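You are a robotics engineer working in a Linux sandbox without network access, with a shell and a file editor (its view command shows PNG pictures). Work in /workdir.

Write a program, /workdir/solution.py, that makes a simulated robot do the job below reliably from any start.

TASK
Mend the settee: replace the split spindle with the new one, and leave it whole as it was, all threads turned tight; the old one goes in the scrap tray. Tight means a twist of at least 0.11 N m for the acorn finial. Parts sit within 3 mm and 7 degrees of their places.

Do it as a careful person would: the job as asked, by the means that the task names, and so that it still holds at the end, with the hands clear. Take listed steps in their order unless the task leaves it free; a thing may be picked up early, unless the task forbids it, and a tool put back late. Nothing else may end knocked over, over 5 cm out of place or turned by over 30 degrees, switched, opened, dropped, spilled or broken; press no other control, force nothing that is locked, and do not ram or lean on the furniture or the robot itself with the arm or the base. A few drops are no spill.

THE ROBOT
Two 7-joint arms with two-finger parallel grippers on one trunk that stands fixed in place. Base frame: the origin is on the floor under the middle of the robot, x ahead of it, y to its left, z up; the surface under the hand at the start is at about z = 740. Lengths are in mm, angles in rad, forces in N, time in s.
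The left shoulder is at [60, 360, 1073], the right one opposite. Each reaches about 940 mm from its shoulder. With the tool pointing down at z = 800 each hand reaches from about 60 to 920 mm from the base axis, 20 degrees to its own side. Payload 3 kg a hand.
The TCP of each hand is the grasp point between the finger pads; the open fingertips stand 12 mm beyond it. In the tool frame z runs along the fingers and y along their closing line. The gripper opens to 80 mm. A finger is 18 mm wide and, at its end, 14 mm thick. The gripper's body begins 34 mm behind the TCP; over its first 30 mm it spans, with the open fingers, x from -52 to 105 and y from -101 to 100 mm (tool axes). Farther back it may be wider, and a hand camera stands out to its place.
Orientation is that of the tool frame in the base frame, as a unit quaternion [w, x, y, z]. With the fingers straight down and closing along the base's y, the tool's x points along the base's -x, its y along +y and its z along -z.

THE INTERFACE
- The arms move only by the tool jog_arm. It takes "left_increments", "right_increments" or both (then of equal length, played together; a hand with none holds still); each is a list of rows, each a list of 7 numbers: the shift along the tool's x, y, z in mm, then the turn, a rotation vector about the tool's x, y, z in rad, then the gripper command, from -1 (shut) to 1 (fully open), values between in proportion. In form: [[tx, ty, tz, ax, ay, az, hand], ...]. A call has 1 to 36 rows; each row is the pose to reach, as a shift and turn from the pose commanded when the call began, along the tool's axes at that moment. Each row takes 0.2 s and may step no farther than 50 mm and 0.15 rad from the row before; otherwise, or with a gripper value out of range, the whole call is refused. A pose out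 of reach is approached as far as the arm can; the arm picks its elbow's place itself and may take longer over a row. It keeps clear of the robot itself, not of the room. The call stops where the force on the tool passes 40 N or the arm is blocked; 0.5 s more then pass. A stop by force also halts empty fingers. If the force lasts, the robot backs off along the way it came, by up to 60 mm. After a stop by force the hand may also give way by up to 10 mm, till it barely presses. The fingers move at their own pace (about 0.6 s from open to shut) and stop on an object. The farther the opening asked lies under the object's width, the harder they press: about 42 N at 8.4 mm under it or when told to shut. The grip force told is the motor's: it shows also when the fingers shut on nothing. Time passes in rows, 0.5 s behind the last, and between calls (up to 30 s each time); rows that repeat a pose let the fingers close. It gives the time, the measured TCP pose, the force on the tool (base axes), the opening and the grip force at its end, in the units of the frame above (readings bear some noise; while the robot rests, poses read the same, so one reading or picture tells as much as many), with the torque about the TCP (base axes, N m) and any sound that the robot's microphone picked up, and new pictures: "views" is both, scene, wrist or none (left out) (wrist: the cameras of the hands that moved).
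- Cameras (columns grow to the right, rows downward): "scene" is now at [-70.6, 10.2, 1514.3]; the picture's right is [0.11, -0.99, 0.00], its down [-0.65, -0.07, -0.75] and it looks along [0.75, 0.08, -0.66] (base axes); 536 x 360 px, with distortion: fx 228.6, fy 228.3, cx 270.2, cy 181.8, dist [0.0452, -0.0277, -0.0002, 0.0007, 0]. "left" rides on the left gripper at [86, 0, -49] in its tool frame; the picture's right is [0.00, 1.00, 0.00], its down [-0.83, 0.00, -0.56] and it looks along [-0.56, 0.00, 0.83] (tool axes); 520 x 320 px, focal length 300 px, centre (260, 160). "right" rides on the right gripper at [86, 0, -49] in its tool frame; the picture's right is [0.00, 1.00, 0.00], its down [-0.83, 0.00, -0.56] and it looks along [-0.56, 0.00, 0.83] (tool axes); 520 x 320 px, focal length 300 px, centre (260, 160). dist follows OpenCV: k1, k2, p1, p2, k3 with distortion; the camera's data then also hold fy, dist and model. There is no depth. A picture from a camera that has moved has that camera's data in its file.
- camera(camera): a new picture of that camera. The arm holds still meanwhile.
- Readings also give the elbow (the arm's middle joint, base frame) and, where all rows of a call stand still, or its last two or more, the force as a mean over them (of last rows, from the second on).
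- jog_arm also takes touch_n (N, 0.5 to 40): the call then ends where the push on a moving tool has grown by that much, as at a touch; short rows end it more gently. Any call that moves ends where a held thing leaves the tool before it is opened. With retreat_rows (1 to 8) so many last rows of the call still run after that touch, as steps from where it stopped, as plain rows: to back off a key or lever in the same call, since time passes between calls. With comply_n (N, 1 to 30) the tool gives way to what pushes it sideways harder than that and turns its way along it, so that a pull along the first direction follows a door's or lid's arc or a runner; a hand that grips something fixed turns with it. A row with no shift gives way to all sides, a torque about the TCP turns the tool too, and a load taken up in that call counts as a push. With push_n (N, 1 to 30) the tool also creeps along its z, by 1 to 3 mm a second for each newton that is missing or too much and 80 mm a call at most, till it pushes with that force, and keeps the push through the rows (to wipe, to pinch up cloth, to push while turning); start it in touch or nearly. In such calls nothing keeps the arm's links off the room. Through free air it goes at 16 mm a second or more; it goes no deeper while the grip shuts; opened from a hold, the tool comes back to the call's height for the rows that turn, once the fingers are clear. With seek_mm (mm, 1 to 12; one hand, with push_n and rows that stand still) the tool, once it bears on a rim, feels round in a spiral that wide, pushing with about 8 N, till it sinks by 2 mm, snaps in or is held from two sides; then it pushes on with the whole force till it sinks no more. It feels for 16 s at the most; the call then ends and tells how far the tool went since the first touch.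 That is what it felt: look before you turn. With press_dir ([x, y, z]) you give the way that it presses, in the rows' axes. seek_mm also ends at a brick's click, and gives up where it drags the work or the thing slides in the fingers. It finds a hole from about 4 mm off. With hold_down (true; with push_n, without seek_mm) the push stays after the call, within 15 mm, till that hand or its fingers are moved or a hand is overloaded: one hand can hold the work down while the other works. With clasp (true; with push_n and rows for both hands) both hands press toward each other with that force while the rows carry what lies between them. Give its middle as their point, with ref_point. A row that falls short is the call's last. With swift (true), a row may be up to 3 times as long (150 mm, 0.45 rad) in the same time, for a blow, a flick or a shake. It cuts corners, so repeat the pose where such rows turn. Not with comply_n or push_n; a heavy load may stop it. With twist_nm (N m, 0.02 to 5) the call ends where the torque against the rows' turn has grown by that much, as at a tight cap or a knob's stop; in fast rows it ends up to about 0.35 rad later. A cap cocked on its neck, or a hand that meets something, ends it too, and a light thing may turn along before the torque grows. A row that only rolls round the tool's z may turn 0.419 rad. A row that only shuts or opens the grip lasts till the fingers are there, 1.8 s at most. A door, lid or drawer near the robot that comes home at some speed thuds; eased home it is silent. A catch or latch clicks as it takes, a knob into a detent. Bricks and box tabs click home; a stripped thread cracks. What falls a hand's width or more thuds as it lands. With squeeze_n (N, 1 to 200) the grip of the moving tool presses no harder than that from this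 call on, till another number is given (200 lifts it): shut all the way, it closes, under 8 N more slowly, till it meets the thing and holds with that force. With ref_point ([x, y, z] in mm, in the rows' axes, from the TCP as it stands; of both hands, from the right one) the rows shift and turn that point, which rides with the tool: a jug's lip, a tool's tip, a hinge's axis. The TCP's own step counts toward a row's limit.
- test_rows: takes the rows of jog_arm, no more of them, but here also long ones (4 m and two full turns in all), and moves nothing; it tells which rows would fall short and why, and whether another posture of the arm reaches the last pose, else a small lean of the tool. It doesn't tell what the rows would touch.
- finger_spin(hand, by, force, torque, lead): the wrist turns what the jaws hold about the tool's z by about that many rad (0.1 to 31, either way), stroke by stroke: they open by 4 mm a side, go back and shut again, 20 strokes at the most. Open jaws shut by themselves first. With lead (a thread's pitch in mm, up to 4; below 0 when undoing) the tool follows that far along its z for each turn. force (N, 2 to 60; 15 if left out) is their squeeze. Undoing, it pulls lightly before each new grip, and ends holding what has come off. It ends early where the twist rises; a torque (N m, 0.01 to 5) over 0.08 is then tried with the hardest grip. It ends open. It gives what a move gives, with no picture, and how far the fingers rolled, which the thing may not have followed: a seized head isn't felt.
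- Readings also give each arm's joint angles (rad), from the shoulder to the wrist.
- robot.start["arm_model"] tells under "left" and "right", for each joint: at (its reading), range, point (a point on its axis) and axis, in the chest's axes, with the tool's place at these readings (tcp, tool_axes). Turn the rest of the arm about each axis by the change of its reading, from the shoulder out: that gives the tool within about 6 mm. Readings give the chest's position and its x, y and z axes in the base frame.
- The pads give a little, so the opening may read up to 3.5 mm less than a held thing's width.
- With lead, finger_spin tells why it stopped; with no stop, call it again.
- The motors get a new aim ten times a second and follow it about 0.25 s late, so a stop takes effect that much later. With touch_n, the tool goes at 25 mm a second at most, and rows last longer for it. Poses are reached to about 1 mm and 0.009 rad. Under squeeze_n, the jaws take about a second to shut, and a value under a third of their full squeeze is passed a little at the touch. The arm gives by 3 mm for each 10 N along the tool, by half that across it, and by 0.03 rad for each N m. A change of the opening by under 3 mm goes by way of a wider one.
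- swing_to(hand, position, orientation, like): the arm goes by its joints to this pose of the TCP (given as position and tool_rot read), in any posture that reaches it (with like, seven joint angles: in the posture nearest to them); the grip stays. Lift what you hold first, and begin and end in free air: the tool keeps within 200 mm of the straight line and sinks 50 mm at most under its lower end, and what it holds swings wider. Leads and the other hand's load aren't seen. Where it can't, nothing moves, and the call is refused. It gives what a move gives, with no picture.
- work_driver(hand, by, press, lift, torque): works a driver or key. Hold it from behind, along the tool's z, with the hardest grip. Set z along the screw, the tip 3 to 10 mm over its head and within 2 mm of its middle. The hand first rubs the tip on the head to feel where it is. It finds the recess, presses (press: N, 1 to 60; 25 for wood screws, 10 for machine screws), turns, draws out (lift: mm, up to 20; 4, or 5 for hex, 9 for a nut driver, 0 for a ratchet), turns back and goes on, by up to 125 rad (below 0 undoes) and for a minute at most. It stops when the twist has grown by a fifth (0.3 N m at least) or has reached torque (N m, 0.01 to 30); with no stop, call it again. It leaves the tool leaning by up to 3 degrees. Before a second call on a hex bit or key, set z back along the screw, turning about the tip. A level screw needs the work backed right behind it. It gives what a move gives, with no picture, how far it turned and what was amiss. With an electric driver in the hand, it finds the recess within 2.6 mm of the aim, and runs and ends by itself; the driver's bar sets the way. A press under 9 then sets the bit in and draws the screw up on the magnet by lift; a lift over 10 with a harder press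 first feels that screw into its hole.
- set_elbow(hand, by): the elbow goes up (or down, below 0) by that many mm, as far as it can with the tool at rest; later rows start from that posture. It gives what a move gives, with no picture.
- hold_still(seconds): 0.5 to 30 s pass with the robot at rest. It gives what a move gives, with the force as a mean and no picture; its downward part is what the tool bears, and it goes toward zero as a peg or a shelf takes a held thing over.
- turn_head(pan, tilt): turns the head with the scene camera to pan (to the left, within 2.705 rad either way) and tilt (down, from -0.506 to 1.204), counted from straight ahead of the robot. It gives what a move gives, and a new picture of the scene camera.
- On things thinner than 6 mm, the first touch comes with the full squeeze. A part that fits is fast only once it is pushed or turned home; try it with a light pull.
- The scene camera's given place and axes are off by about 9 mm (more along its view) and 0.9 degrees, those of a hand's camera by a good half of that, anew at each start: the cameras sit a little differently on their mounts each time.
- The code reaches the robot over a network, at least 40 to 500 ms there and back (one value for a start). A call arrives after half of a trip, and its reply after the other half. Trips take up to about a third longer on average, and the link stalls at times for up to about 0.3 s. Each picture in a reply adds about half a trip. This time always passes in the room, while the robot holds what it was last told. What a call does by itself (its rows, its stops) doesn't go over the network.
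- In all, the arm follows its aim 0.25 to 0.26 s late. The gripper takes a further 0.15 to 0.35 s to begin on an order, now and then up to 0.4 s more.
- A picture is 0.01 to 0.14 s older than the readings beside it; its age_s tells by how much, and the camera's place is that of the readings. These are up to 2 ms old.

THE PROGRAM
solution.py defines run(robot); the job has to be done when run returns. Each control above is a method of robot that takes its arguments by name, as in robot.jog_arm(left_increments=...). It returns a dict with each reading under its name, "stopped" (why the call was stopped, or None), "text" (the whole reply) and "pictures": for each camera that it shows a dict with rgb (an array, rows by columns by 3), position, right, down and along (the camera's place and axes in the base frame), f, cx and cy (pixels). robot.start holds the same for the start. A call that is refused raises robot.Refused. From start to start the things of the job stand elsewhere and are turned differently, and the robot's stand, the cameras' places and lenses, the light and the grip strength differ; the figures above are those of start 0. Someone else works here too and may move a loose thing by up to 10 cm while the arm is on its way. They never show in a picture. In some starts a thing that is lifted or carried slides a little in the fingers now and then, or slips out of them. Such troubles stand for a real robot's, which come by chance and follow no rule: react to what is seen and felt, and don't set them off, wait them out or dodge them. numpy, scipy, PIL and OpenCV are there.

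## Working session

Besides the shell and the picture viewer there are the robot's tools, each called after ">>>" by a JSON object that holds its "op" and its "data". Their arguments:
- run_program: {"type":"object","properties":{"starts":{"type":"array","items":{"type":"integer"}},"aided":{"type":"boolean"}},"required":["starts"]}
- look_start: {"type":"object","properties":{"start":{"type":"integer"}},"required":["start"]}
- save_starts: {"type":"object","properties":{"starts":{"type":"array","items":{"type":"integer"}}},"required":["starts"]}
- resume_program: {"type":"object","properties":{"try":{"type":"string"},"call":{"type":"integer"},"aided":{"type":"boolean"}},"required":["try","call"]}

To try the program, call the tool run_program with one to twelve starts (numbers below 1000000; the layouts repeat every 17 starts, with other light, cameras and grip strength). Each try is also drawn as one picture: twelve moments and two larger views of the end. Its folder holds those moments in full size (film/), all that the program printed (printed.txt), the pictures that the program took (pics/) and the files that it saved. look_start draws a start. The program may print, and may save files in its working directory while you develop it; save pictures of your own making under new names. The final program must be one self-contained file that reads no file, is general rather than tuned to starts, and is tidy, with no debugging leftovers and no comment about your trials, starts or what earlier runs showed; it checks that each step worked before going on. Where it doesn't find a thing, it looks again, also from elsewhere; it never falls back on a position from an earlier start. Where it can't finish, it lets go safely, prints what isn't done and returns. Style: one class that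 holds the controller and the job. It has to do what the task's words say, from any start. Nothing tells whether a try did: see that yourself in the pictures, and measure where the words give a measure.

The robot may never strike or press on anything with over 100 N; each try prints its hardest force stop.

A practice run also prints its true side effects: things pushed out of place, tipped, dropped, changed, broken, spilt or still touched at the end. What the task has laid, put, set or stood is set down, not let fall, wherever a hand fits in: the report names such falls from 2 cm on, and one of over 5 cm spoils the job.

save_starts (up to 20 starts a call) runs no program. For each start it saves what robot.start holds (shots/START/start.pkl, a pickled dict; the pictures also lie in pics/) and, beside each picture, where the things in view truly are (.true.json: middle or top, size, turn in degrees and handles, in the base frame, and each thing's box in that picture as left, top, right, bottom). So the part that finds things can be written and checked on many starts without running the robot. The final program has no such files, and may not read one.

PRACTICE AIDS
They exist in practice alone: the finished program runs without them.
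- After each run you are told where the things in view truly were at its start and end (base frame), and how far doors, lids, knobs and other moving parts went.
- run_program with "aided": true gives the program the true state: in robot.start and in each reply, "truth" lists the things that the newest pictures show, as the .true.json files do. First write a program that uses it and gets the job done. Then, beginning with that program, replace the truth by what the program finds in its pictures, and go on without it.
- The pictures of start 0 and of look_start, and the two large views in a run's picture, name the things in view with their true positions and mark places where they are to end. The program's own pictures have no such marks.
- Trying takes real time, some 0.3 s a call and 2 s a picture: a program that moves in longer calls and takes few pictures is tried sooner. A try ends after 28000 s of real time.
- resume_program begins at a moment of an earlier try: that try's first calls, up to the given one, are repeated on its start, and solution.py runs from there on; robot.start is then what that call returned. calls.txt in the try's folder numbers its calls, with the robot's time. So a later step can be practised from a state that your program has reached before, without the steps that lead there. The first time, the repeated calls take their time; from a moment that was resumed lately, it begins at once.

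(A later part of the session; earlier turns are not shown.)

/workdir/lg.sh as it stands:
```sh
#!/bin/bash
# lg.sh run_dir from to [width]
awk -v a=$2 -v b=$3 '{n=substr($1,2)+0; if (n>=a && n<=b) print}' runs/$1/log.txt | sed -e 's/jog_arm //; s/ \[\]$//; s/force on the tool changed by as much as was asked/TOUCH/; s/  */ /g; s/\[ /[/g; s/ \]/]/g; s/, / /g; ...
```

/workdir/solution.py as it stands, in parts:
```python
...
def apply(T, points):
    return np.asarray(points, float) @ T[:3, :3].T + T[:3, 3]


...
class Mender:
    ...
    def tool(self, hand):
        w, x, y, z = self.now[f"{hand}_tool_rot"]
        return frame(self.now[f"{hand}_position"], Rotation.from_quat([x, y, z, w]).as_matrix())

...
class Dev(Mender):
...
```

View /workdir/v/show.png

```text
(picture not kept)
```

```bash
cd /workdir && cat src/d_vision.py
```

```text
# ---------------------------------------------------------------------------- pictures

View = namedtuple("View", "camera rgb tone cues pose focal centre dist blinds")


def colour_cues(rgb):
    """Maps, from 0 to 1, of what is blue, yellow, bare wood, paper, a dark line or plain table."""
    rgb = cv2.GaussianBlur(rgb, (0, 0), 0.7) + 8
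    greyish = np.ptp(rgb, axis=2) < 0.3 * rgb.max(2)
    cast = np.median(unit(rgb[greyish]), axis=0) if greyish.any() else np.ones(3)
    red, green, blue = np.moveaxis(rgb / cast, 2, 0)
    chroma = (blue - red) / (blue + red)
    light = rgb.mean(2)
    bright = np.log(light / np.median(light))
    shade = 1 - light / cv2.morphologyEx(light, cv2.MORPH_CLOSE, np.ones((17, 17)))
    cues = {"blue": (chroma - 0.07) / 0.09,
            "yellow": np.minimum(-chroma - 0.25, (green - blue) / (green + blue) - 0.17) / 0.1,
            "wood": (-chroma - 0.08) / 0.12,
            "paper": np.minimum(bright / 0.5, 2 - np.abs(chroma) / 0.08),
            "dark": shade / 0.5,
            "bare": 2 - np.max([np.abs(chroma) / 0.06, shade / 0.12, np.abs(bright) / 0.45], axis=0)}
    return {name: np.clip(cue, 0, 1).astype(np.float32) for name, cue in cues.items()}


def make_view(camera, picture, blinds=()):
    """A picture with its camera's data; blinds are pieces that block the sight."""
    rgb = picture["rgb"].astype(np.float32)
    axes = np.column_stack([picture["right"], picture["down"], picture["along"]])
    return View(camera, rgb, rgb[..., 2] - rgb[..., 0], colour_cues(rgb),
                frame(picture["position"], Rotation.from_matrix(axes).as_matrix()),
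                np.array([picture["f"], picture.get("fy", picture["f"])]),
                np.array([picture["cx"], picture["cy"]]) - 0.5,
                np.array(picture.get("dist", np.zeros(5)), float), list(blinds))


def project(view, points):
    """The pixels of points; those behind the camera fall far outside the picture."""
    local = (np.asarray(points, float) - view.pose[:3, 3]) @ view.pose[:3, :3]
    flat = local[..., :2] / np.maximum(local[..., 2:], 1e-3)
    if view.dist.any():
        r2 = np.minimum((flat ** 2).sum(-1, keepdims=True), 2.5)
        flat = flat * (1 + view.dist[0] * r2 + view.dist[1] * r2 ** 2 + view.dist[4] * r2 ** 3)
    return flat * view.focal + view.centre


def rays(view, pixels):
    """The directions in which pixels look."""
    flat = (np.asarray(pixels, float).reshape(-1, 2) - view.centre) / view.focal
    if view.dist.any():
        flat = cv2.undistortPoints(flat[:, None], np.eye(3), view.dist)[:, 0]
    return np.column_stack([flat, np.ones(len(flat))]) @ view.pose[:3, :3].T


def in_picture(view, pixels, border=0):
    rows, columns = view.tone.shape
    return ((pixels >= border) & (pixels <= np.array([columns, rows]) - 1 - border)).all(-1)


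def sample(image, pixels):
    return ndimage.map_coordinates(image, [pixels[..., 1], pixels[..., 0]], order=1, mode="nearest")


def first_hits(eye, ways, pieces):
    """For each ray, the number of the piece that it meets first (or -1), and how far along."""
    which, depth = np.full(len(ways), -1), np.full(len(ways), np.inf)
    for number, piece in enumerate(pieces):
        R = piece.pose[:3, :3]
        local = ways @ R + 1e-12
        start = np.broadcast_to((eye - piece.pose[:3, 3]) @ R, local.shape)
        a, b = (piece.shape.low - start) / local, (piece.shape.high - start) / local
        enter, leave = np.minimum(a, b).max(1), np.maximum(a, b).min(1)
        near = np.flatnonzero((enter < leave) & (enter > 0) & (enter < depth))
        along = enter[near, None] + (leave - enter)[near, None] * np.linspace(0, 1, 20)
        inside = piece.shape.holds(start[near, None] + along[..., None] * local[near, None])
        met = np.where(inside, along, np.inf).min(1)
        nearer = met < depth[near]
        which[near[nearer]], depth[near[nearer]] = number, met[nearer]
    return which, depth


@lru_cache(None)
def body_of(name):
    return vertices([Piece(name, *part) for part in PARTS[name]])


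def right_way_up(name, grasp):
    """A grasp on a part; the end of a spindle that is nearer the fingertips counts as its foot."""
    return frame(R=turn(x=np.pi)) @ grasp if "spindle" in name and grasp[2, 2] > 0 else grasp


def attitudes(name):
    """How a turned part can rest on a level surface: the height of its origin, and its turn."""
    tilts, headings = (FINIAL_TILTS, COMPASS) if "finial" in name else ((0, np.pi / 2), COMPASS / 2)
    turns = [np.eye(3)] + [turn(z=a) @ turn(y=tilt) for tilt, a in product(tilts[1:], headings)]
    return [(-(body_of(name) @ R[2]).min(), R) for R in turns]


def touchdowns(name, grasp, ways):
    """Tool poses, one for each (heading, lean), in which a held part touches down on the origin."""
    poses = [tool_at((0, 0, 0), *way) for way in ways]
    bodies = [apply(pose @ inv(grasp), body_of(name)) for pose in poses]
    return np.array([frame(-np.append(body.mean(0)[:2], body[:, 2].min())) @ pose
                     for pose, body in zip(poses, bodies)])


def vertices(pieces):
    return np.vstack([apply(piece.pose, piece.shape.rings.reshape(-1, 3)) for piece in pieces])


def covered(view, pieces):
    """A mask of the pixels that the pieces and the view's blinds cover, with a small margin."""
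    mask = np.zeros(view.tone.shape, np.uint8)
    for piece in list(pieces) + view.blinds:
        corners = vertices([piece])
        if ((corners - view.pose[:3, 3]) @ view.pose[:3, 2]).min() > 1:
            hull = cv2.convexHull(np.clip(project(view, corners), -9e3, 9e3).astype(np.int32))
            cv2.fillConvexPoly(mask, hull, 1)
    return cv2.dilate(mask, np.ones((9, 9))) > 0


def sweep(views, marks, places, turns, known=()):
    """The best score of the marks at each place, and the turn that gives it.

    Pixels covered by the known pieces have no say.
    """
    sums = np.zeros((2, len(marks), len(turns), len(places)), np.float32)
    for view in views:
        free = np.pad(~covered(view, known), 1)
        for m, (cue, _, points) in enumerate(marks):
            maps = np.array([np.pad(view.cues[cue], 1) * free, free])
            for t, R in enumerate(turns):
                pixels = project(view, places + (points @ R.T)[:, None]) + 1.5
                column, row = np.clip(pixels, 0, np.array(free.shape[::-1]) - 1).astype(int).T
                sums[:, m, t] += maps[:, row, column].mean(2)
    scores = np.tensordot([weight for _, weight, _ in marks], sums[0] / (sums[1] + 0.3), 1)
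    return scores.max(0), np.array(turns)[scores.argmax(0)]


def peaks(views, marks, places, turns, known=(), count=1):
    """The best scores of a sweep, well apart from each other, each with its pose."""
    scores, best_turns = sweep(views, marks, places, turns, known)
    found = []
    for _ in range(count):
        k = scores.argmax()
        found.append((scores[k], frame(places[k], best_turns[k])))
        scores[norm(places - places[k], axis=1) < 50] = -np.inf
    return found


def rim_edges(piece, eye):
    """The mesh edges that lie on a piece's outline, as pairs of vertex numbers."""
    rings = piece.shape.rings
    eye = (eye - piece.pose[:3, 3]) @ piece.pose[:3, :3]
    normals = np.cross(np.roll(rings, -1, 1)[:-1] - rings[:-1], rings[1:] - rings[:-1])
    faces = np.vstack([eye[2] < rings[:1, :, 2], ((eye - rings[:-1]) * normals).sum(-1) > 0,
                       eye[2] > rings[-1:, :, 2]])
    number = np.arange(rings[..., 0].size).reshape(rings.shape[:2])
    around = faces[:-1] != faces[1:]
    upward = (faces != np.roll(faces, 1, 1))[1:-1]
    return np.vstack([np.column_stack([number[around], np.roll(number, -1, 1)[around]]),
                      np.column_stack([number[:-1][upward], number[1:][upward]])])


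def outline(view, pieces, spacing=2.5):
    """Points on the model's visible colour edges.

    Each has its mesh edge, its share along that, its pixel, the outward normal there,
    the number of its piece, and the sign of the step in tone from outside to inside.
    """
    eye = view.pose[:3, 3]
    starts = np.cumsum([0] + [piece.shape.rings[..., 0].size for piece in pieces])
    found = [rim_edges(piece, eye) + start for piece, start in zip(pieces, starts)]
    edges = np.vstack(found)
    owner = np.repeat(np.arange(len(pieces)), [len(part) for part in found])
    corners = vertices(pieces)
    span = np.diff(project(view, corners[edges]), axis=1)[:, 0]
    total = np.cumsum(np.minimum(norm(span, axis=1), 900))
    marks = np.arange(spacing / 2, total[-1], spacing)
    k = np.searchsorted(total, marks)
    share = ((total[k] - marks) / np.diff(total, prepend=0)[k])[:, None]
    pixels = project(view, corners[edges[k, 0]] * share + corners[edges[k, 1]] * (1 - share))
    keep = in_picture(view, pixels, 4)
    k, share, pixels = k[keep], share[keep], pixels[keep]
    normals = unit(span[k]) @ [[0, 1], [-1, 0]]
    beside = pixels + np.array([-3.0, -0.8, 0.8, 3.0])[:, None, None] * normals
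    scene = list(pieces) + view.blinds
    hits = first_hits(eye, rays(view, beside), scene)[0].reshape(4, -1)
    flip = hits[1] != owner[k]
    normals[flip], hits[:, flip] = -normals[flip], hits[::-1, flip]
    paint = np.array([piece.paint for piece in scene] + [PLAIN])[hits]
    keep = ((hits[1] == owner[k]) & (paint[1] != paint[2]) & (paint != HIDDEN).all(0)
            & (paint[0] == paint[1]) & (paint[2] == paint[3]))
    return (edges[k][keep], share[keep], pixels[keep], normals[keep], owner[k][keep],
            np.sign(paint[1] - paint[2])[keep])


def edge_offsets(view, pixels, normals, signs, reach):
    """How far out along each normal the expected step in tone lies, and how strong it is."""
    steps = np.arange(-reach - 3, reach + 3.1, 0.5)
    line = pixels[:, None] + steps[:, None] * normals[:, None]
    across = (normals @ [[0, 1], [-1, 0]])[:, None]
    tone = sum(sample(view.tone, line + side * across) for side in (-1, 0, 1)) / 3
    slope = -2 * signs[:, None] * ndimage.gaussian_filter1d(tone, 1.6, axis=1, order=1)
    merit = slope * np.exp(-0.5 * (steps / reach) ** 2)
    k = merit[:, 6:-6].argmax(1) + 6
    before, peak, after = (slope[np.arange(len(k)), k + side] for side in (-1, 0, 1))
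    nudge = np.clip(0.5 * (before - after) / np.minimum(before - 2 * peak + after, -1e-6), -1, 1)
    real = peak + 0.05 * np.abs(peak) >= np.maximum(before, after)
    return steps[k] + 0.5 * nudge, np.where(real, peak, 0)


Fit = namedtuple("Fit", "x found expected")


def fit_model(build, spread, reaches):
    """Find the numbers x, each within about its spread of 0, for which the model matches.

    build(x) gives the pieces and the views.  The result counts, for each name of a piece,
    the outline points that were expected and those that were found.
    """
    def misfits(x):
        pieces, views = build(x)
        corners, out = vertices(pieces), []
        for view, (edges, share, normals, seen) in zip(views, matches):
            points = corners[edges[:, 0]] * share + corners[edges[:, 1]] * (1 - share)
            out.append(((project(view, points) - seen) * normals).sum(1))
        return np.concatenate(out)

    x = np.zeros(len(spread))
    for reach in reaches:
        (pieces, views), matches, strengths, names = build(x), [], [], []
        for view in views:
            edges, share, pixels, normals, owner, signs = outline(view, pieces)
            offset, strength = edge_offsets(view, pixels, normals, signs, reach)
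            matches.append((edges, share, normals, pixels + offset[:, None] * normals))
            strengths.extend(strength)
            names.extend(pieces[number].name for number in owner)
        trust = np.clip((np.array(strengths) - 2.5) / 8, 0, 1)
        for _ in range(3):
            miss = misfits(x)
            slopes = np.column_stack([misfits(x + 0.01 * step) - miss
                                      for step in np.diag(spread)]) / 0.01
            weight = trust / (1 + (miss / (0.3 * reach)) ** 2) / (0.5 * reach) ** 2
            x = x - spread * np.linalg.solve((slopes.T * weight) @ slopes + np.eye(len(x)),
                                             slopes.T @ (weight * miss) + x / spread)
    good = (np.array(strengths) > 3.5) & (np.abs(misfits(x)) < 1.5)
    return Fit(x, Counter(name for name, found in zip(names, good) if found), Counter(names))


def match(fit, *names):
    """The share of the named things' outline that was found."""
    return sum(fit.found[name] for name in names) / (sum(fit.expected[name] for name in names) + 5)
```

```bash
cd /workdir && cat b.sh; cp solution.py old/solution_030.py; cp -r src old/src_030; cat > dev/r_peek.py <<'EOF'
def run(robot):
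    m = Dev(robot); m.hand = 'left'
    out = robot.camera(camera='left')
    T = m.tool('left'); print(np.round(T, 3))
    for t in out['truth']:
        if 'spindle' in t['name'] and np.linalg.norm(np.array(t.get('centre', [0, 0, 0])) - T[:3, 3]) < 50:
            print(t); print('in hand', apply(inv(T), t['centre']))
EOF
./b.sh r_peek; tail -8 solution.py; sed -n 176,192p runs/030_start55/calls.txt | cut -c1-200
```

```text
#!/bin/bash
# b.sh runner [python assignments]
cd /workdir; r=$1; shift
{ cat src/*.py dev/dbg.py dev/$r.py; echo "RESUME=None;FIRST=0;LAST=99;TRIES=0"; for a in "$@"; do echo "$a"; done; } > solution.py
python3 -c "import solution" && date
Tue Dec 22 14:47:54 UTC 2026
def run(robot):
    m = Dev(robot); m.hand = 'left'
    out = robot.camera(camera='left')
    T = m.tool('left'); print(np.round(T, 3))
    for t in out['truth']:
        if 'spindle' in t['name'] and np.linalg.norm(np.array(t.get('centre', [0, 0, 0])) - T[:3, 3]) < 50:
            print(t); print('in hand', apply(inv(T), t['centre']))
RESUME=None;FIRST=0;LAST=99;TRIES=0
176 360.1 s jog_arm
177 363.4 s swing_to
178 363.6 s camera
179 365.0 s jog_arm
180 365.8 s jog_arm
181 367.9 s jog_arm
182 369.1 s jog_arm
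183 370.4 s jog_arm
184 377.5 s swing_to
185 379.3 s swing_to
186 380.6 s swing_to
187 381.4 s jog_arm
188 382.3 s jog_arm
189 383.1 s jog_arm
190 384.0 s jog_arm
191 384.1 s camera
192 385.9 s jog_arm
```

>>> {"op": "resume_program", "data": {"try": "030_start55", "call": 190, "aided": true}}

```text
start 55: the program ran to its end; ended at 384 s after 1 calls; force stops 0; side effects: doll stump is still touched; picture: runs/031_start55/film.png
truly, at the start (base frame, mm): settee seat middle [477.0, 5.0, 851.0], turned -91.0 degrees; long back rod middle [517.0, 68.0, 878.0], turned -91.0 degrees; long back rod middle [517.0, 26.0, 878.0], turned -91.0 degrees; long back rod middle [516.0, -16.0, 878.0], turned -91.0 degrees; long back rod middle [516.0, -58.0, 878.0], turned -91.0 degrees; spindle middle [437.0, 111.0, 847.0], turned -91.0 degrees; spindle middle [687.0, 78.0, 774.0], turned 32.0 degrees; arm rest middle [477.0, 110.0, 876.0], turned -91.0 degrees; post bobbin middle [517.0, 110.0, 907.0], turned -91.0 degrees; arm rest middle [476.0, -100.0, 876.0], turned -91.0 degrees; post bobbin middle [516.0, -100.0, 907.0], turned -91.0 degrees; crest rail middle [516.0, 5.0, 943.0], turned -91.0 degrees; acorn finial middle [517.0, 110.0, 972.0], turned -91.0 degrees; acorn finial middle [516.0, -100.0, 972.0], turned -91.0 degrees; split spindle middle [436.0, -99.0, 847.0], turned -91.0 degrees; doll scrap tray top [693.0, -96.0, 744.0], turned -31.0 degrees
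truly, at the end (base frame, mm): settee seat middle [479.0, 8.0, 851.0], turned -91.0 degrees; long back rod middle [520.0, 70.0, 878.0], turned -91.0 degrees; long back rod middle [519.0, 28.0, 878.0], turned -91.0 degrees; long back rod middle [519.0, -14.0, 878.0], turned -90.0 degrees; long back rod middle [518.0, -56.0, 878.0], turned -90.0 degrees; spindle middle [440.0, 114.0, 847.0], turned -90.0 degrees; spindle middle [439.0, -97.0, 901.0], turned -157.0 degrees; arm rest middle [480.0, 113.0, 876.0], turned -91.0 degrees; post bobbin middle [520.0, 112.0, 907.0], turned -91.0 degrees; arm rest middle [492.0, -128.0, 876.0], turned -39.0 degrees; post bobbin middle [518.0, -98.0, 907.0], turned -52.0 degrees; crest rail middle [519.0, 7.0, 943.0], turned -91.0 degrees; acorn finial middle [539.0, -271.0, 757.0], turned 133.0 degrees; split spindle middle [690.0, -95.0, 754.0], turned 157.0 degrees; doll scrap tray top [693.0, -96.0, 744.0], turned -32.0 degrees; scrap tray middle [693.0, -96.0, 752.0], turned -32.0 degrees
[[ -0.9  -0.2   0.3 438.5]
 [ -0.2   1.    0.1 -97.4]
 [ -0.3   0.   -1.  913.3]
 [  0.    0.    0.    1. ]]
{'name': 'spindle', 'centre': [439.0, -98.0, 901.0], 'size': [19.0, 19.0, 68.0], 'yaw': -157.0, 'tilt': 0, 'foot_top_z': [867.0, 935.0]}
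in hand [ 3.4 -0.7 11.8]
```

```bash
cd /workdir && for r in runs/030_start5[12467] runs/030_start5[89] runs/030_start6*; do n=$(basename $r); a=$(grep "===== put the split" $r/log.txt | head -1 | sed 's/#\([0-9]*\).*/\1/'); b=$(grep "===== fit the new" $r/log.txt | head -1 | sed 's/#\([0-9]*\).*/\1/'); echo "== $n"; ./lg.sh $n $a $b 150 | grep "refit 1v.*| new spindle.*| settee\|TOUCH\|TROUBLE:" | sed 's/ t[0-9]* r[0-9.]*//' ; ./lg.sh $n $a $b 150 | grep -B2 "TOUCH" | head -2 | cut -c1-100; done
```

```text
== 030_start51
#202 refit 1v 0.3s settee 0.97 | new spindle [3. 0.7 6.2] r[-171.6 -33.8 25.5] m0.91/65 | settee [655.8 72.7 738.1] r[0. 0. -67.1] m0.97/48
#205 refit 1v 0.2s settee 0.97 | new spindle [2.6 0.7 6.5] r[-171.8 -33.8 24.4] m0.78/31 | settee [655.8 72.7 738.1] r[0. 0. -67.1] m0.97/3
== 030_start52
#205 refit 1v 0.3s settee 0.93 | new spindle [3.1 -0. 4.] r[-163.2 -67.7 10.8] m0.86/39 | settee [641.4 79.5 739.] r[0. 0. -60.5] m0.93/409
#210 refit 1v 0.4s settee 0.94 | new spindle [3. 0. 4.] r[-163.3 -67.7 10.4] m0.88/38 | settee [641.6 79.4 739.] r[0. 0. -60.5] m0.94/293
== 030_start54
#187 refit 1v 1.1s settee 0.91 | new spindle [-0.8 -0.2 5.] r[-140.9 -94.3 21.3] m0.85/36 | settee [413.9 25.8 739.2] r[-0. -0. -97.2] m0.9
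#190 refit 1v 1.0s settee 0.96 | new spindle [-1.1 -0.2 5.9] r[-141.4 -94.6 20.3] m0.86/31 | settee [414. 26. 739.2] r[-0. -0. -97.3] m0.96
#193 left [359.7 -73.6 858.7] F [-0.3 -0.3 0.6] T [0.01 -0.02 -0.01] op 17.6 w-2.40 row 8 (left TOUCH
#191 t368 r11.4 left [358.2 -72.9 864.9] F [-0.5 -0.8 0.1] T [0.0 -0.02 -0.02] op 17.6 w-2.38 
#192 t369 r11.4 left [358.4 -73.3 865.8] F [0.0 0.0 0.6] T [0.02 0.0 -0.02] op 17.6 w-2.38 
== 030_start56
#190 TROUBLE: Refused('it found no way there; nothing moved') ['fit_new_spindle' 'aim_at' 'go' 'call' 'call' 'g' 'call' '_answer']
#200 refit 1v 0.5s settee 0.88 | new spindle [3.5 0.5 6.3] r[-130.4 -86.8 39.] m0.82/51 | settee [584.4 14.2 738.6] r[0. 0. -78.5] m0.88/60
#205 refit 1v 0.4s settee 0.81 | new spindle [3.1 0.4 6.] r[-130.8 -87. 38.5] m0.92/60 | settee [584.6 14.2 738.6] r[0. 0. -78.4] m0.81/471
#210 left [565.4 -95.6 852.8] F [-0.4 -0.4 1.1] T [-0.01 0.01 0.01] op 18.1 w-2.55 row 11 (left TOUCH
#208 t388 r12.1 left [567.0 -97.1 865.8] F [0.3 -0.6 -0.1] T [0.03 -0.01 0.02] op 18.1 w-2.52 
#209 t389 r12.1 left [565.4 -97.3 866.3] F [-0.1 -0.8 -0.6] T [0.04 0.03 -0.03] op 18.1 w-2.53 
== 030_start57
#197 refit 1v 0.3s settee 0.82 | new spindle [2.9 0.6 6.3] r[32.3 -160.9 -4.9] m0.82/44 | settee [659.4 -86.2 738.6] r[-0. -0. -108.6] m0.8
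#202 refit 1v 0.3s settee 0.77 | new spindle [2.5 0.3 5.9] r[32.5 -161.7 -4.7] m0.85/29 | settee [659.8 -86.4 738.6] r[-0. -0. -108.6] m0.7
== 030_start58
#200 refit 1v 0.5s settee 0.97 | new spindle [2.9 -0.2 7.3] r[-178.1 -0. 25.4] m0.84/26 | settee [630.9 3.9 739.3] r[-0. -0. -108.8] m0.97/
#203 refit 1v 0.3s settee 0.95 | new spindle [3.1 -0.2 7.4] r[-178.1 -0. 25.3] m0.85/28 | settee [631. 4.1 739.3] r[-0. -0. -108.8] m0.95/2
== 030_start59
#185 refit 1v 0.3s settee 0.74 | new spindle [0.9 -0.7 5.9] r[178.1 0.4 -25.4] m0.71/33 | settee [658.4 -45.4 738.7] r[-0. -0. -92.5] m0.74
#190 refit 1v 0.2s settee 0.73 | new spindle [0.5 -0.6 6.2] r[178.1 0.4 -25.1] m0.65/29 | settee [658.5 -45.3 738.7] r[-0. -0. -92.6] m0.73
== 030_start60
#183 refit 1v 0.3s settee 0.89 | new spindle [2. -0.6 6.1] r[-135.6 -90.8 30.6] m0.91/53 | settee [610.7 -59. 738.8] r[0. 0. -80.9] m0.89/5
#187 refit 1v 0.3s settee 0.88 | new spindle [2.2 -0.7 5.8] r[-136.1 -91.1 29.8] m0.74/30 | settee [610.7 -59.1 738.8] r[0. 0. -80.8] m0.88
== 030_start61
#199 refit 1v 0.2s settee 0.98 | new spindle [2.5 -0.5 5.9] r[-178.2 0.2 25.3] m0.72/55 | settee [677. -74.9 738.4] r[-0. -0. -102.2] m0.98
#204 refit 1v 0.2s settee 0.98 | new spindle [2.3 -0.3 6.4] r[-178.3 0.2 24.8] m0.90/56 | settee [676.9 -74.8 738.4] r[-0. -0. -102.2] m0.9
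== 030_start62
#198 refit 1v 0.4s settee 0.85 | new spindle [2. 0.4 7.2] r[-141. -94.2 20.2] m0.92/59 | settee [615.1 -28.8 738.7] r[-0. -0. -111.9] m0.85
#203 refit 1v 0.4s settee 0.90 | new spindle [1.8 0.3 7.3] r[-141.1 -94.3 20.] m0.85/28 | settee [615.3 -28.7 738.7] r[-0. -0. -111.8] m0.9
```

```bash
cd /workdir && grep -n "REFUSED" runs/030_start56/log.txt | cut -c1-400; a=$(grep "TROUBLE:" runs/030_start56/log.txt | head -1 | sed 's/#\([0-9]*\).*/\1/'); ./lg.sh 030_start56 $((a-6)) $((a+12)) 260; echo; a=$(grep "TROUBLE:" runs/030_start57/log.txt | head -1 | sed 's/#\([0-9]*\).*/\1/'); ./lg.sh 030_start57 $((a-22)) $((a+28)) 330
```

```text
98:#190 t365 r11.7 REFUSED swing_to it found no way there; nothing moved
#184 t355 r11.6 left [625.0 169.8 779.7] F [-0.3 0.7 0.4] T [0.0 0.02 -0.01] op 32.9 w1.55 
#185 t357 r11.6 left [625.0 169.8 779.6] F [-0.3 0.0 -0.3] T [0.02 0.02 -0.04] op 18.1 w1.55 
#186 t358 r11.6 left [622.8 168.1 859.4] F [0.2 -0.8 -0.1] T [0.0 0.01 -0.03] op 18.1 w1.46 
#186 t358 r11.6 route 4 legs 0.5s
#190 t365 r11.7 REFUSED swing_to it found no way there; nothing moved
#190 t365 r11.7 TROUBLE: Refused('it found no way there; nothing moved') ['fit_new_spindle' 'aim_at' 'go' 'call' 'call' 'g' 'call' '_answer']
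#190 t365 r11.7 ===== TROUBLE state saved
#191 t369 r11.8 left [382.3 -25.5 942.6] F [-1.1 0.2 0.0] T [0.01 0.0 -0.03] op 18.1 w1.21 
#193 t374 r11.9 refit 1v 0.6s settee 0.98 | settee [584.2 14.5 738.6] r[0. 0. -78.5] m0.97/335
#195 t377 r11.9 refit 2v 0.8s settee 0.95 | settee [584.4 14.2 738.6] r[0. 0. -78.4] m0.93/936 | crest rail d[-0. 0. 5.4] r[0. -2.7 0.] m0.98/210 | right bobbin d[0. 0. 2.] m0.89/67 | right arm rest d[1.8 2.2 -0.8] r[2.4 2.8 48.2] m0.92/151 | left finial d[0. 
#197 t380 r12.0 left [564.6 -96.9 911.7] F [0.2 0.4 0.2] T [-0.02 -0.01 0.0] op 18.1 w-2.48 
#198 t380 r12.0 left [565.9 -97.7 912.7] F [-0.3 -0.4 0.0] T [-0.02 -0.03 0.01] op 18.1 w-2.47 
#199 t381 r12.0 left [565.7 -96.7 911.9] F [0.3 0.2 -0.1] T [0.02 0.01 0.03] op 18.1 w-2.48 
#200 t381 r12.0 refit 1v 0.5s settee 0.88 | new spindle [3.5 0.5 6.3] r[-130.4 -86.8 39.] m0.82/51 | settee [584.4 14.2 738.6] r[0. 0. -78.5] m0.88/601
#201 t383 r12.0 left [566.0 -97.9 873.2] F [-0.2 -0.5 -0.2] T [-0.01 0.03 0.04] op 18.1 w-2.53 
#202 t384 r12.0 left [565.9 -97.6 874.0] F [0.1 -0.1 -0.5] T [0.03 0.02 -0.02] op 18.1 w-2.53 

#214 t395 r12.9 refit 1v 0.4s settee 0.93 | settee [659.3 -86.6 738.6] r[-0. -0. -108.7] m0.93/195 | right arm rest d[-0.4 0.3 -1.1] r[-0.9 0.9 52.6] m0.91/82
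#217 t399 r12.9 right [601.5 -241.7 881.1] F [-0.3 0.7 -0.3] T [0.01 -0.03 -0.01] op 43.9 w0.31 
#221 t404 r13.0 right [601.0 -241.1 880.8] F [0.9 0.3 -0.3] T [0.0 -0.02 -0.01] op 25.3 w0.32 
#222 t411 r13.5 right [590.4 -178.2 895.4] F [-0.3 -1.0 -2.4] T [0.05 0.13 -0.02] op 25.3 w1.41 
#223 t412 r13.5 right [591.0 -174.2 895.7] F [0.9 -0.9 -2.0] T [0.07 0.09 0.0] op 25.3 w1.46 
#224 t412 r13.5 refit 1v 0.3s settee 0.94 | right arm rest [-74.7 -0.1 14.] r[124.3 -123.7 -6.5] m0.55/15 | settee [659.4 -86.4 738.6] r[-0. -0. -108.9] m0.94/258 | new spindle [105.2 -40. 107.] r[0.1 0.5 0.] m0.80/20
#225 t413 r13.6 right [591.5 -174.1 894.7] F [0.4 0.7 -0.1] T [0.01 -0.01 0.02] op 25.3 w1.47 
#226 t414 r13.6 right [591.4 -174.3 894.6] F [-0.3 -1.1 -0.7] T [0.03 -0.01 -0.03] op 25.3 w1.47 
#227 t418 r13.8 right [590.7 -174.3 881.4] F [-0.4 0.4 -0.1] T [0.0 0.01 -0.02] op 25.3 w1.51 row 13 (right TOUCH
#231 t421 r13.8 refit 1v 0.3s settee 0.82 | settee [660.2 -86.7 738.6] r[-0. -0. -108.6] m0.90/362
#233 t424 r13.9 refit 2v 0.8s settee 0.91 | settee [659.4 -86.1 738.6] r[-0. -0. -109.] m0.91/802 | crest rail d[-0. 0. 6.2] r[0. -2.7 0.] m0.92/257 | right bobbin d[0. 0. 0.7] m0.72/108 | right arm rest d[0.5 -1. 0.3] r[-1.4 -0.6 0.4] m0.93/70 | left finial d[-0. 0. 2.2] m0.62/8 | new spindle [105.2 -40. 107.] r[0.1 0.5 0.] m0.
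#233 t424 r13.9 TROUBLE: RuntimeError('it does not sit on the spindle') ['swing_arm_rest_home']
#233 t424 r13.9 ===== TROUBLE state saved
#235 t429 r13.9 right [537.5 -224.0 1074.5] F [0.3 0.2 -0.7] T [-0.02 -0.02 -0.01] op 48.4 w0.52 
#237 t432 r13.9 refit 1v 0.4s settee 0.94 | settee [659.6 -86.4 738.6] r[-0. -0. -108.9] m0.95/365
#239 t436 r14.0 refit 2v 0.6s settee 0.92 | settee [659.6 -86.3 738.6] r[-0. -0. -108.9] m0.91/699 | crest rail d[-0. 0. 5.9] r[0. -2.9 0.] m0.93/281 | right bobbin d[0. 0. 0.5] m0.72/115 | right arm rest d[0.7 -0.8 0.4] r[-1.2 -1.2 0.1] m0.93/68 | left finial d[-0. 0. 1.7] m0.72/45 | new spindle [105.2 -40. 107.] r[0.1 0.5 0.] 
#243 t443 r14.1 refit 1v 0.3s settee 0.90 | settee [659.2 -86. 738.6] r[-0. -0. -109.] m0.90/403 | right arm rest d[0.4 -0.7 -0.6] r[0.2 -0.9 0.2] m0.94/81
#248 t449 r14.1 left [594.5 -175.0 880.9] F [0.1 0.5 0.7] T [-0.01 0.0 0.02] op 43.9 w-1.33 
#250 t451 r14.2 left [593.6 -174.7 881.0] F [1.4 -0.4 0.0] T [-0.01 0.0 -0.01] op 25.2 w-1.34 
#251 t455 r14.3 left [595.2 -174.7 895.1] F [0.6 -1.2 -2.3] T [0.02 0.1 -0.05] op 25.2 w-1.31 
#252 t455 r14.4 refit 1v 0.3s settee 0.95 | right arm rest [-69.9 0. 21.1] r[121.3 -120.4 -12.6] m0.67/10 | settee [659.1 -86.4 738.6] r[-0. -0. -108.9] m0.95/282 | new spindle [104.8 -40. 107.] r[0. -0.3 0.] m0.82/23
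#253 t456 r14.4 left [594.6 -175.4 894.4] F [-1.3 0.6 -0.6] T [0.03 0.04 0.03] op 25.2 w-1.33 
#254 t459 r14.6 left [593.8 -176.0 880.7] F [-0.2 1.3 3.3] T [0.04 0.04 0.01] op 25.2 w-1.35 
#258 t463 r14.7 refit 1v 0.3s settee 0.91 | settee [659.4 -86.6 738.6] r[-0. -0. -109.] m0.95/354
#260 t465 r14.7 refit 2v 0.6s settee 0.93 | settee [658.8 -86.2 738.6] r[-0. -0. -109.1] m0.92/909 | crest rail d[-0. 0. 5.6] r[0. -2.7 0.] m0.93/275 | right bobbin d[0. 0. 0.3] m0.79/102 | right arm rest d[0.3 -0. 0.1] r[0.1 -0.1 0.] m0.91/77 | left finial d[-0. 0. 1.7] m0.00/0 | new spindle [104.8 -40. 107.] r[0. -0.3 0.] m0.0
#260 t465 r14.7 ===== put the arm rest back state saved
```

```bash
cd /workdir && for n in 030_start51 030_start52 030_start57 030_start58 030_start59 030_start60; do r=runs/$n; b=$(grep "===== fit the new" $r/log.txt | head -1 | sed 's/#\([0-9]*\).*/\1/'); echo "== $n"; ./lg.sh $n $((b-9)) $((b-5)) 110 | grep -v refit; done; echo; a=$(grep "TROUBLE:" runs/030_start53/log.txt | head -1 | sed 's/#\([0-9]*\).*/\1/'); ./lg.sh 030_start53 $((a-30)) $((a)) 150
```

```text
== 030_start51
#206 t493 r13.8 left [660.9 -38.9 866.0] F [-0.1 0.4 0.2] T [0.02 -0.01 -0.01] op 17.7 w-2.05 
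#207 t495 r13.8 left [660.7 -40.2 866.1] F [-0.2 0.4 -0.2] T [0.03 0.02 0.0] op 17.7 w-2.05 
#208 t498 r13.9 left [660.5 -40.2 851.7] F [-3.4 3.1 10.8] T [0.02 0.12 0.0] op 17.6 w-2.06 
== 030_start52
#212 t383 r11.2 right [660.2 -31.1 863.3] F [0.0 0.1 -0.4] T [-0.03 -0.01 -0.01] op 17.7 w1.02 
#213 t384 r11.3 right [662.1 -31.3 864.0] F [-0.2 -0.3 -0.4] T [0.01 0.03 0.02] op 17.7 w1.02 
#214 t384 r11.3 right [661.8 -30.9 864.0] F [-0.6 0.0 0.2] T [-0.04 -0.04 -0.03] op 17.7 w1.03 
#215 t387 r11.4 right [660.4 -31.3 850.7] F [-1.3 -1.5 9.9] T [-0.09 0.0 -0.02] op 17.7 w1.03 
== 030_start57
#201 t376 r12.5 left [589.2 -173.3 873.2] F [0.2 0.4 0.1] T [-0.02 0.02 0.03] op 18.0 w-1.69 
#203 t377 r12.5 left [589.3 -173.5 865.7] F [-0.1 -0.3 -1.2] T [-0.01 0.0 -0.02] op 18.0 w-1.69 
#204 t380 r12.7 left [588.7 -173.8 851.8] F [-2.1 4.1 10.7] T [0.09 0.02 0.04] op 18.0 w-1.69 
== 030_start58
#205 t413 r11.8 left [560.0 -82.0 867.6] F [-0.8 0.6 -1.7] T [0.02 0.01 0.01] op 18.0 w-2.20 
#206 t414 r11.8 left [560.0 -82.0 868.5] F [0.0 -0.1 0.2] T [0.01 0.01 0.0] op 18.0 w-2.20 
#207 t415 r11.8 left [560.0 -82.0 868.5] F [0.7 0.4 -0.2] T [-0.03 -0.02 0.02] op 18.0 w-2.19 
#208 t417 r11.9 left [561.1 -82.9 853.6] F [-2.0 1.8 9.6] T [0.09 0.02 0.01] op 18.0 w-2.20 
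== 030_start59
#192 t361 r10.2 left [612.8 -147.5 866.3] F [-0.3 -0.1 0.1] T [0.02 0.0 0.0] op 17.8 w-1.95 
#193 t362 r10.2 left [612.7 -148.1 864.9] F [0.5 -0.8 0.2] T [-0.01 0.01 0.02] op 17.8 w-1.96 
#194 t363 r10.2 left [612.4 -148.1 864.6] F [0.1 -0.4 0.1] T [0.01 -0.01 -0.01] op 17.8 w-1.95 
#195 t366 r10.3 left [612.6 -147.9 851.9] F [-1.0 2.5 9.4] T [0.14 -0.07 0.01] op 17.7 w-1.97 
== 030_start60
#189 t376 r10.6 left [586.8 -168.5 865.6] F [-0.3 -0.1 0.5] T [-0.01 0.03 0.04] op 17.9 w-2.17 
#190 t376 r10.6 left [587.8 -168.5 865.7] F [1.0 0.0 -0.1] T [0.02 -0.03 -0.02] op 17.9 w-2.18 
#191 t377 r10.6 left [586.9 -168.2 865.8] F [0.2 0.1 -0.1] T [0.02 -0.01 0.0] op 17.9 w-2.17 
#192 t380 r10.6 left [588.0 -167.9 851.9] F [-0.1 2.6 9.5] T [0.11 -0.02 0.06] op 17.9 w-2.19 

#80 t144 r4.2 refit 1v 0.3s settee 0.96 | settee [662.9 116.2 737.5] r[-0. -0. -132.2] m0.94/83
#85 t150 r4.2 left [762.2 165.3 974.3] F [0.9 -0.4 1.1] T [0.01 0.0 0.0] op 48.2 w1.21 
#87 t154 r4.3 right [622.2 12.7 970.3] F [-0.1 -0.2 -0.3] T [-0.01 0.04 -0.02] op 27.1 w2.46 
#88 t157 r4.6 right [621.5 12.5 971.4] F [0.7 1.6 0.7] T [-0.01 0.02 0.04] op 27.1 w-2.38 
#89 t162 r4.8 right [622.2 12.6 970.8] F [-0.7 -1.7 0.7] T [0.0 0.02 -0.02] op 26.7 w2.29 
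#90 t165 r5.2 right [622.2 12.9 971.8] F [-1.0 -0.9 -0.7] T [0.04 0.05 -0.02] op 26.7 w-2.54 
#91 t170 r5.3 right [622.9 12.3 972.2] F [-0.4 -0.8 0.1] T [0.0 -0.02 0.03] op 26.6 w2.27 
#92 t173 r5.6 right [621.8 12.6 973.2] F [0.1 -1.1 0.0] T [0.02 0.05 0.01] op 26.6 w-2.56 
#93 t178 r5.7 right [621.5 12.2 974.0] F [-0.5 -0.3 0.2] T [0.0 -0.01 0.0] op 26.6 w2.29 
#94 t181 r6.2 right [622.3 12.3 975.0] F [0.1 -0.7 1.5] T [0.04 0.01 -0.01] op 26.6 w-2.56 
#95 t186 r6.4 right [622.4 12.5 974.6] F [-0.1 1.1 -0.2] T [-0.01 0.0 -0.05] op 26.6 w2.29 
#96 t189 r6.8 right [622.0 12.3 975.7] F [0.1 -0.1 1.9] T [-0.01 0.03 0.03] op 26.6 w-2.55 
#97 t194 r7.0 right [622.5 11.9 974.1] F [-0.7 -1.6 0.5] T [0.02 0.01 0.02] op 26.6 w2.28 
#98 t197 r7.4 right [622.3 12.7 975.3] F [-2.4 -3.3 2.2] T [-0.12 0.07 0.03] op 26.6 w-2.56 
#99 t202 r7.6 right [622.9 12.4 975.7] F [1.2 0.3 0.0] T [0.01 0.06 -0.01] op 26.6 w2.29 
#100 t205 r8.0 right [621.9 12.1 976.8] F [-0.6 0.3 -2.6] T [0.03 0.03 0.02] op 26.6 w-2.55 
#101 t206 r8.1 right [622.1 12.1 982.6] F [0.9 0.1 -3.8] T [-0.14 0.08 0.0] op 26.6 w-2.55 
#103 t211 r8.5 left [780.7 199.2 1056.2] F [0.0 0.9 0.3] T [0.02 0.02 0.02] op 47.9 w1.16 
#105 t216 r9.0 right [623.6 10.1 1013.3] F [-0.4 -0.2 -4.0] T [-0.08 0.08 -0.02] op 26.6 w-2.56 
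#105 t216 r9.0 route 3 legs 0.8s
#108 t225 r10.0 swing_to right [516.7 65.0 971.8] F [0.4 0.7 -1.7] T [0.04 0.02 -0.02] op 26.7 w-1.02 stopped (right force on the tool passed its limi
#108 t225 r10.0 swing posture off [1. 0.7 -0. 1.8 -0. 0.7 1.] [0.8 0.3 -0. 1.9 0. 0.9 -1.8]
#108 t225 r10.0 TROUBLE: RuntimeError('stopped (right hand): the force on the tool passed its limit at 40 N (the readings are from after the stop); th
#108 t225 r10.0 ===== TROUBLE state saved
```

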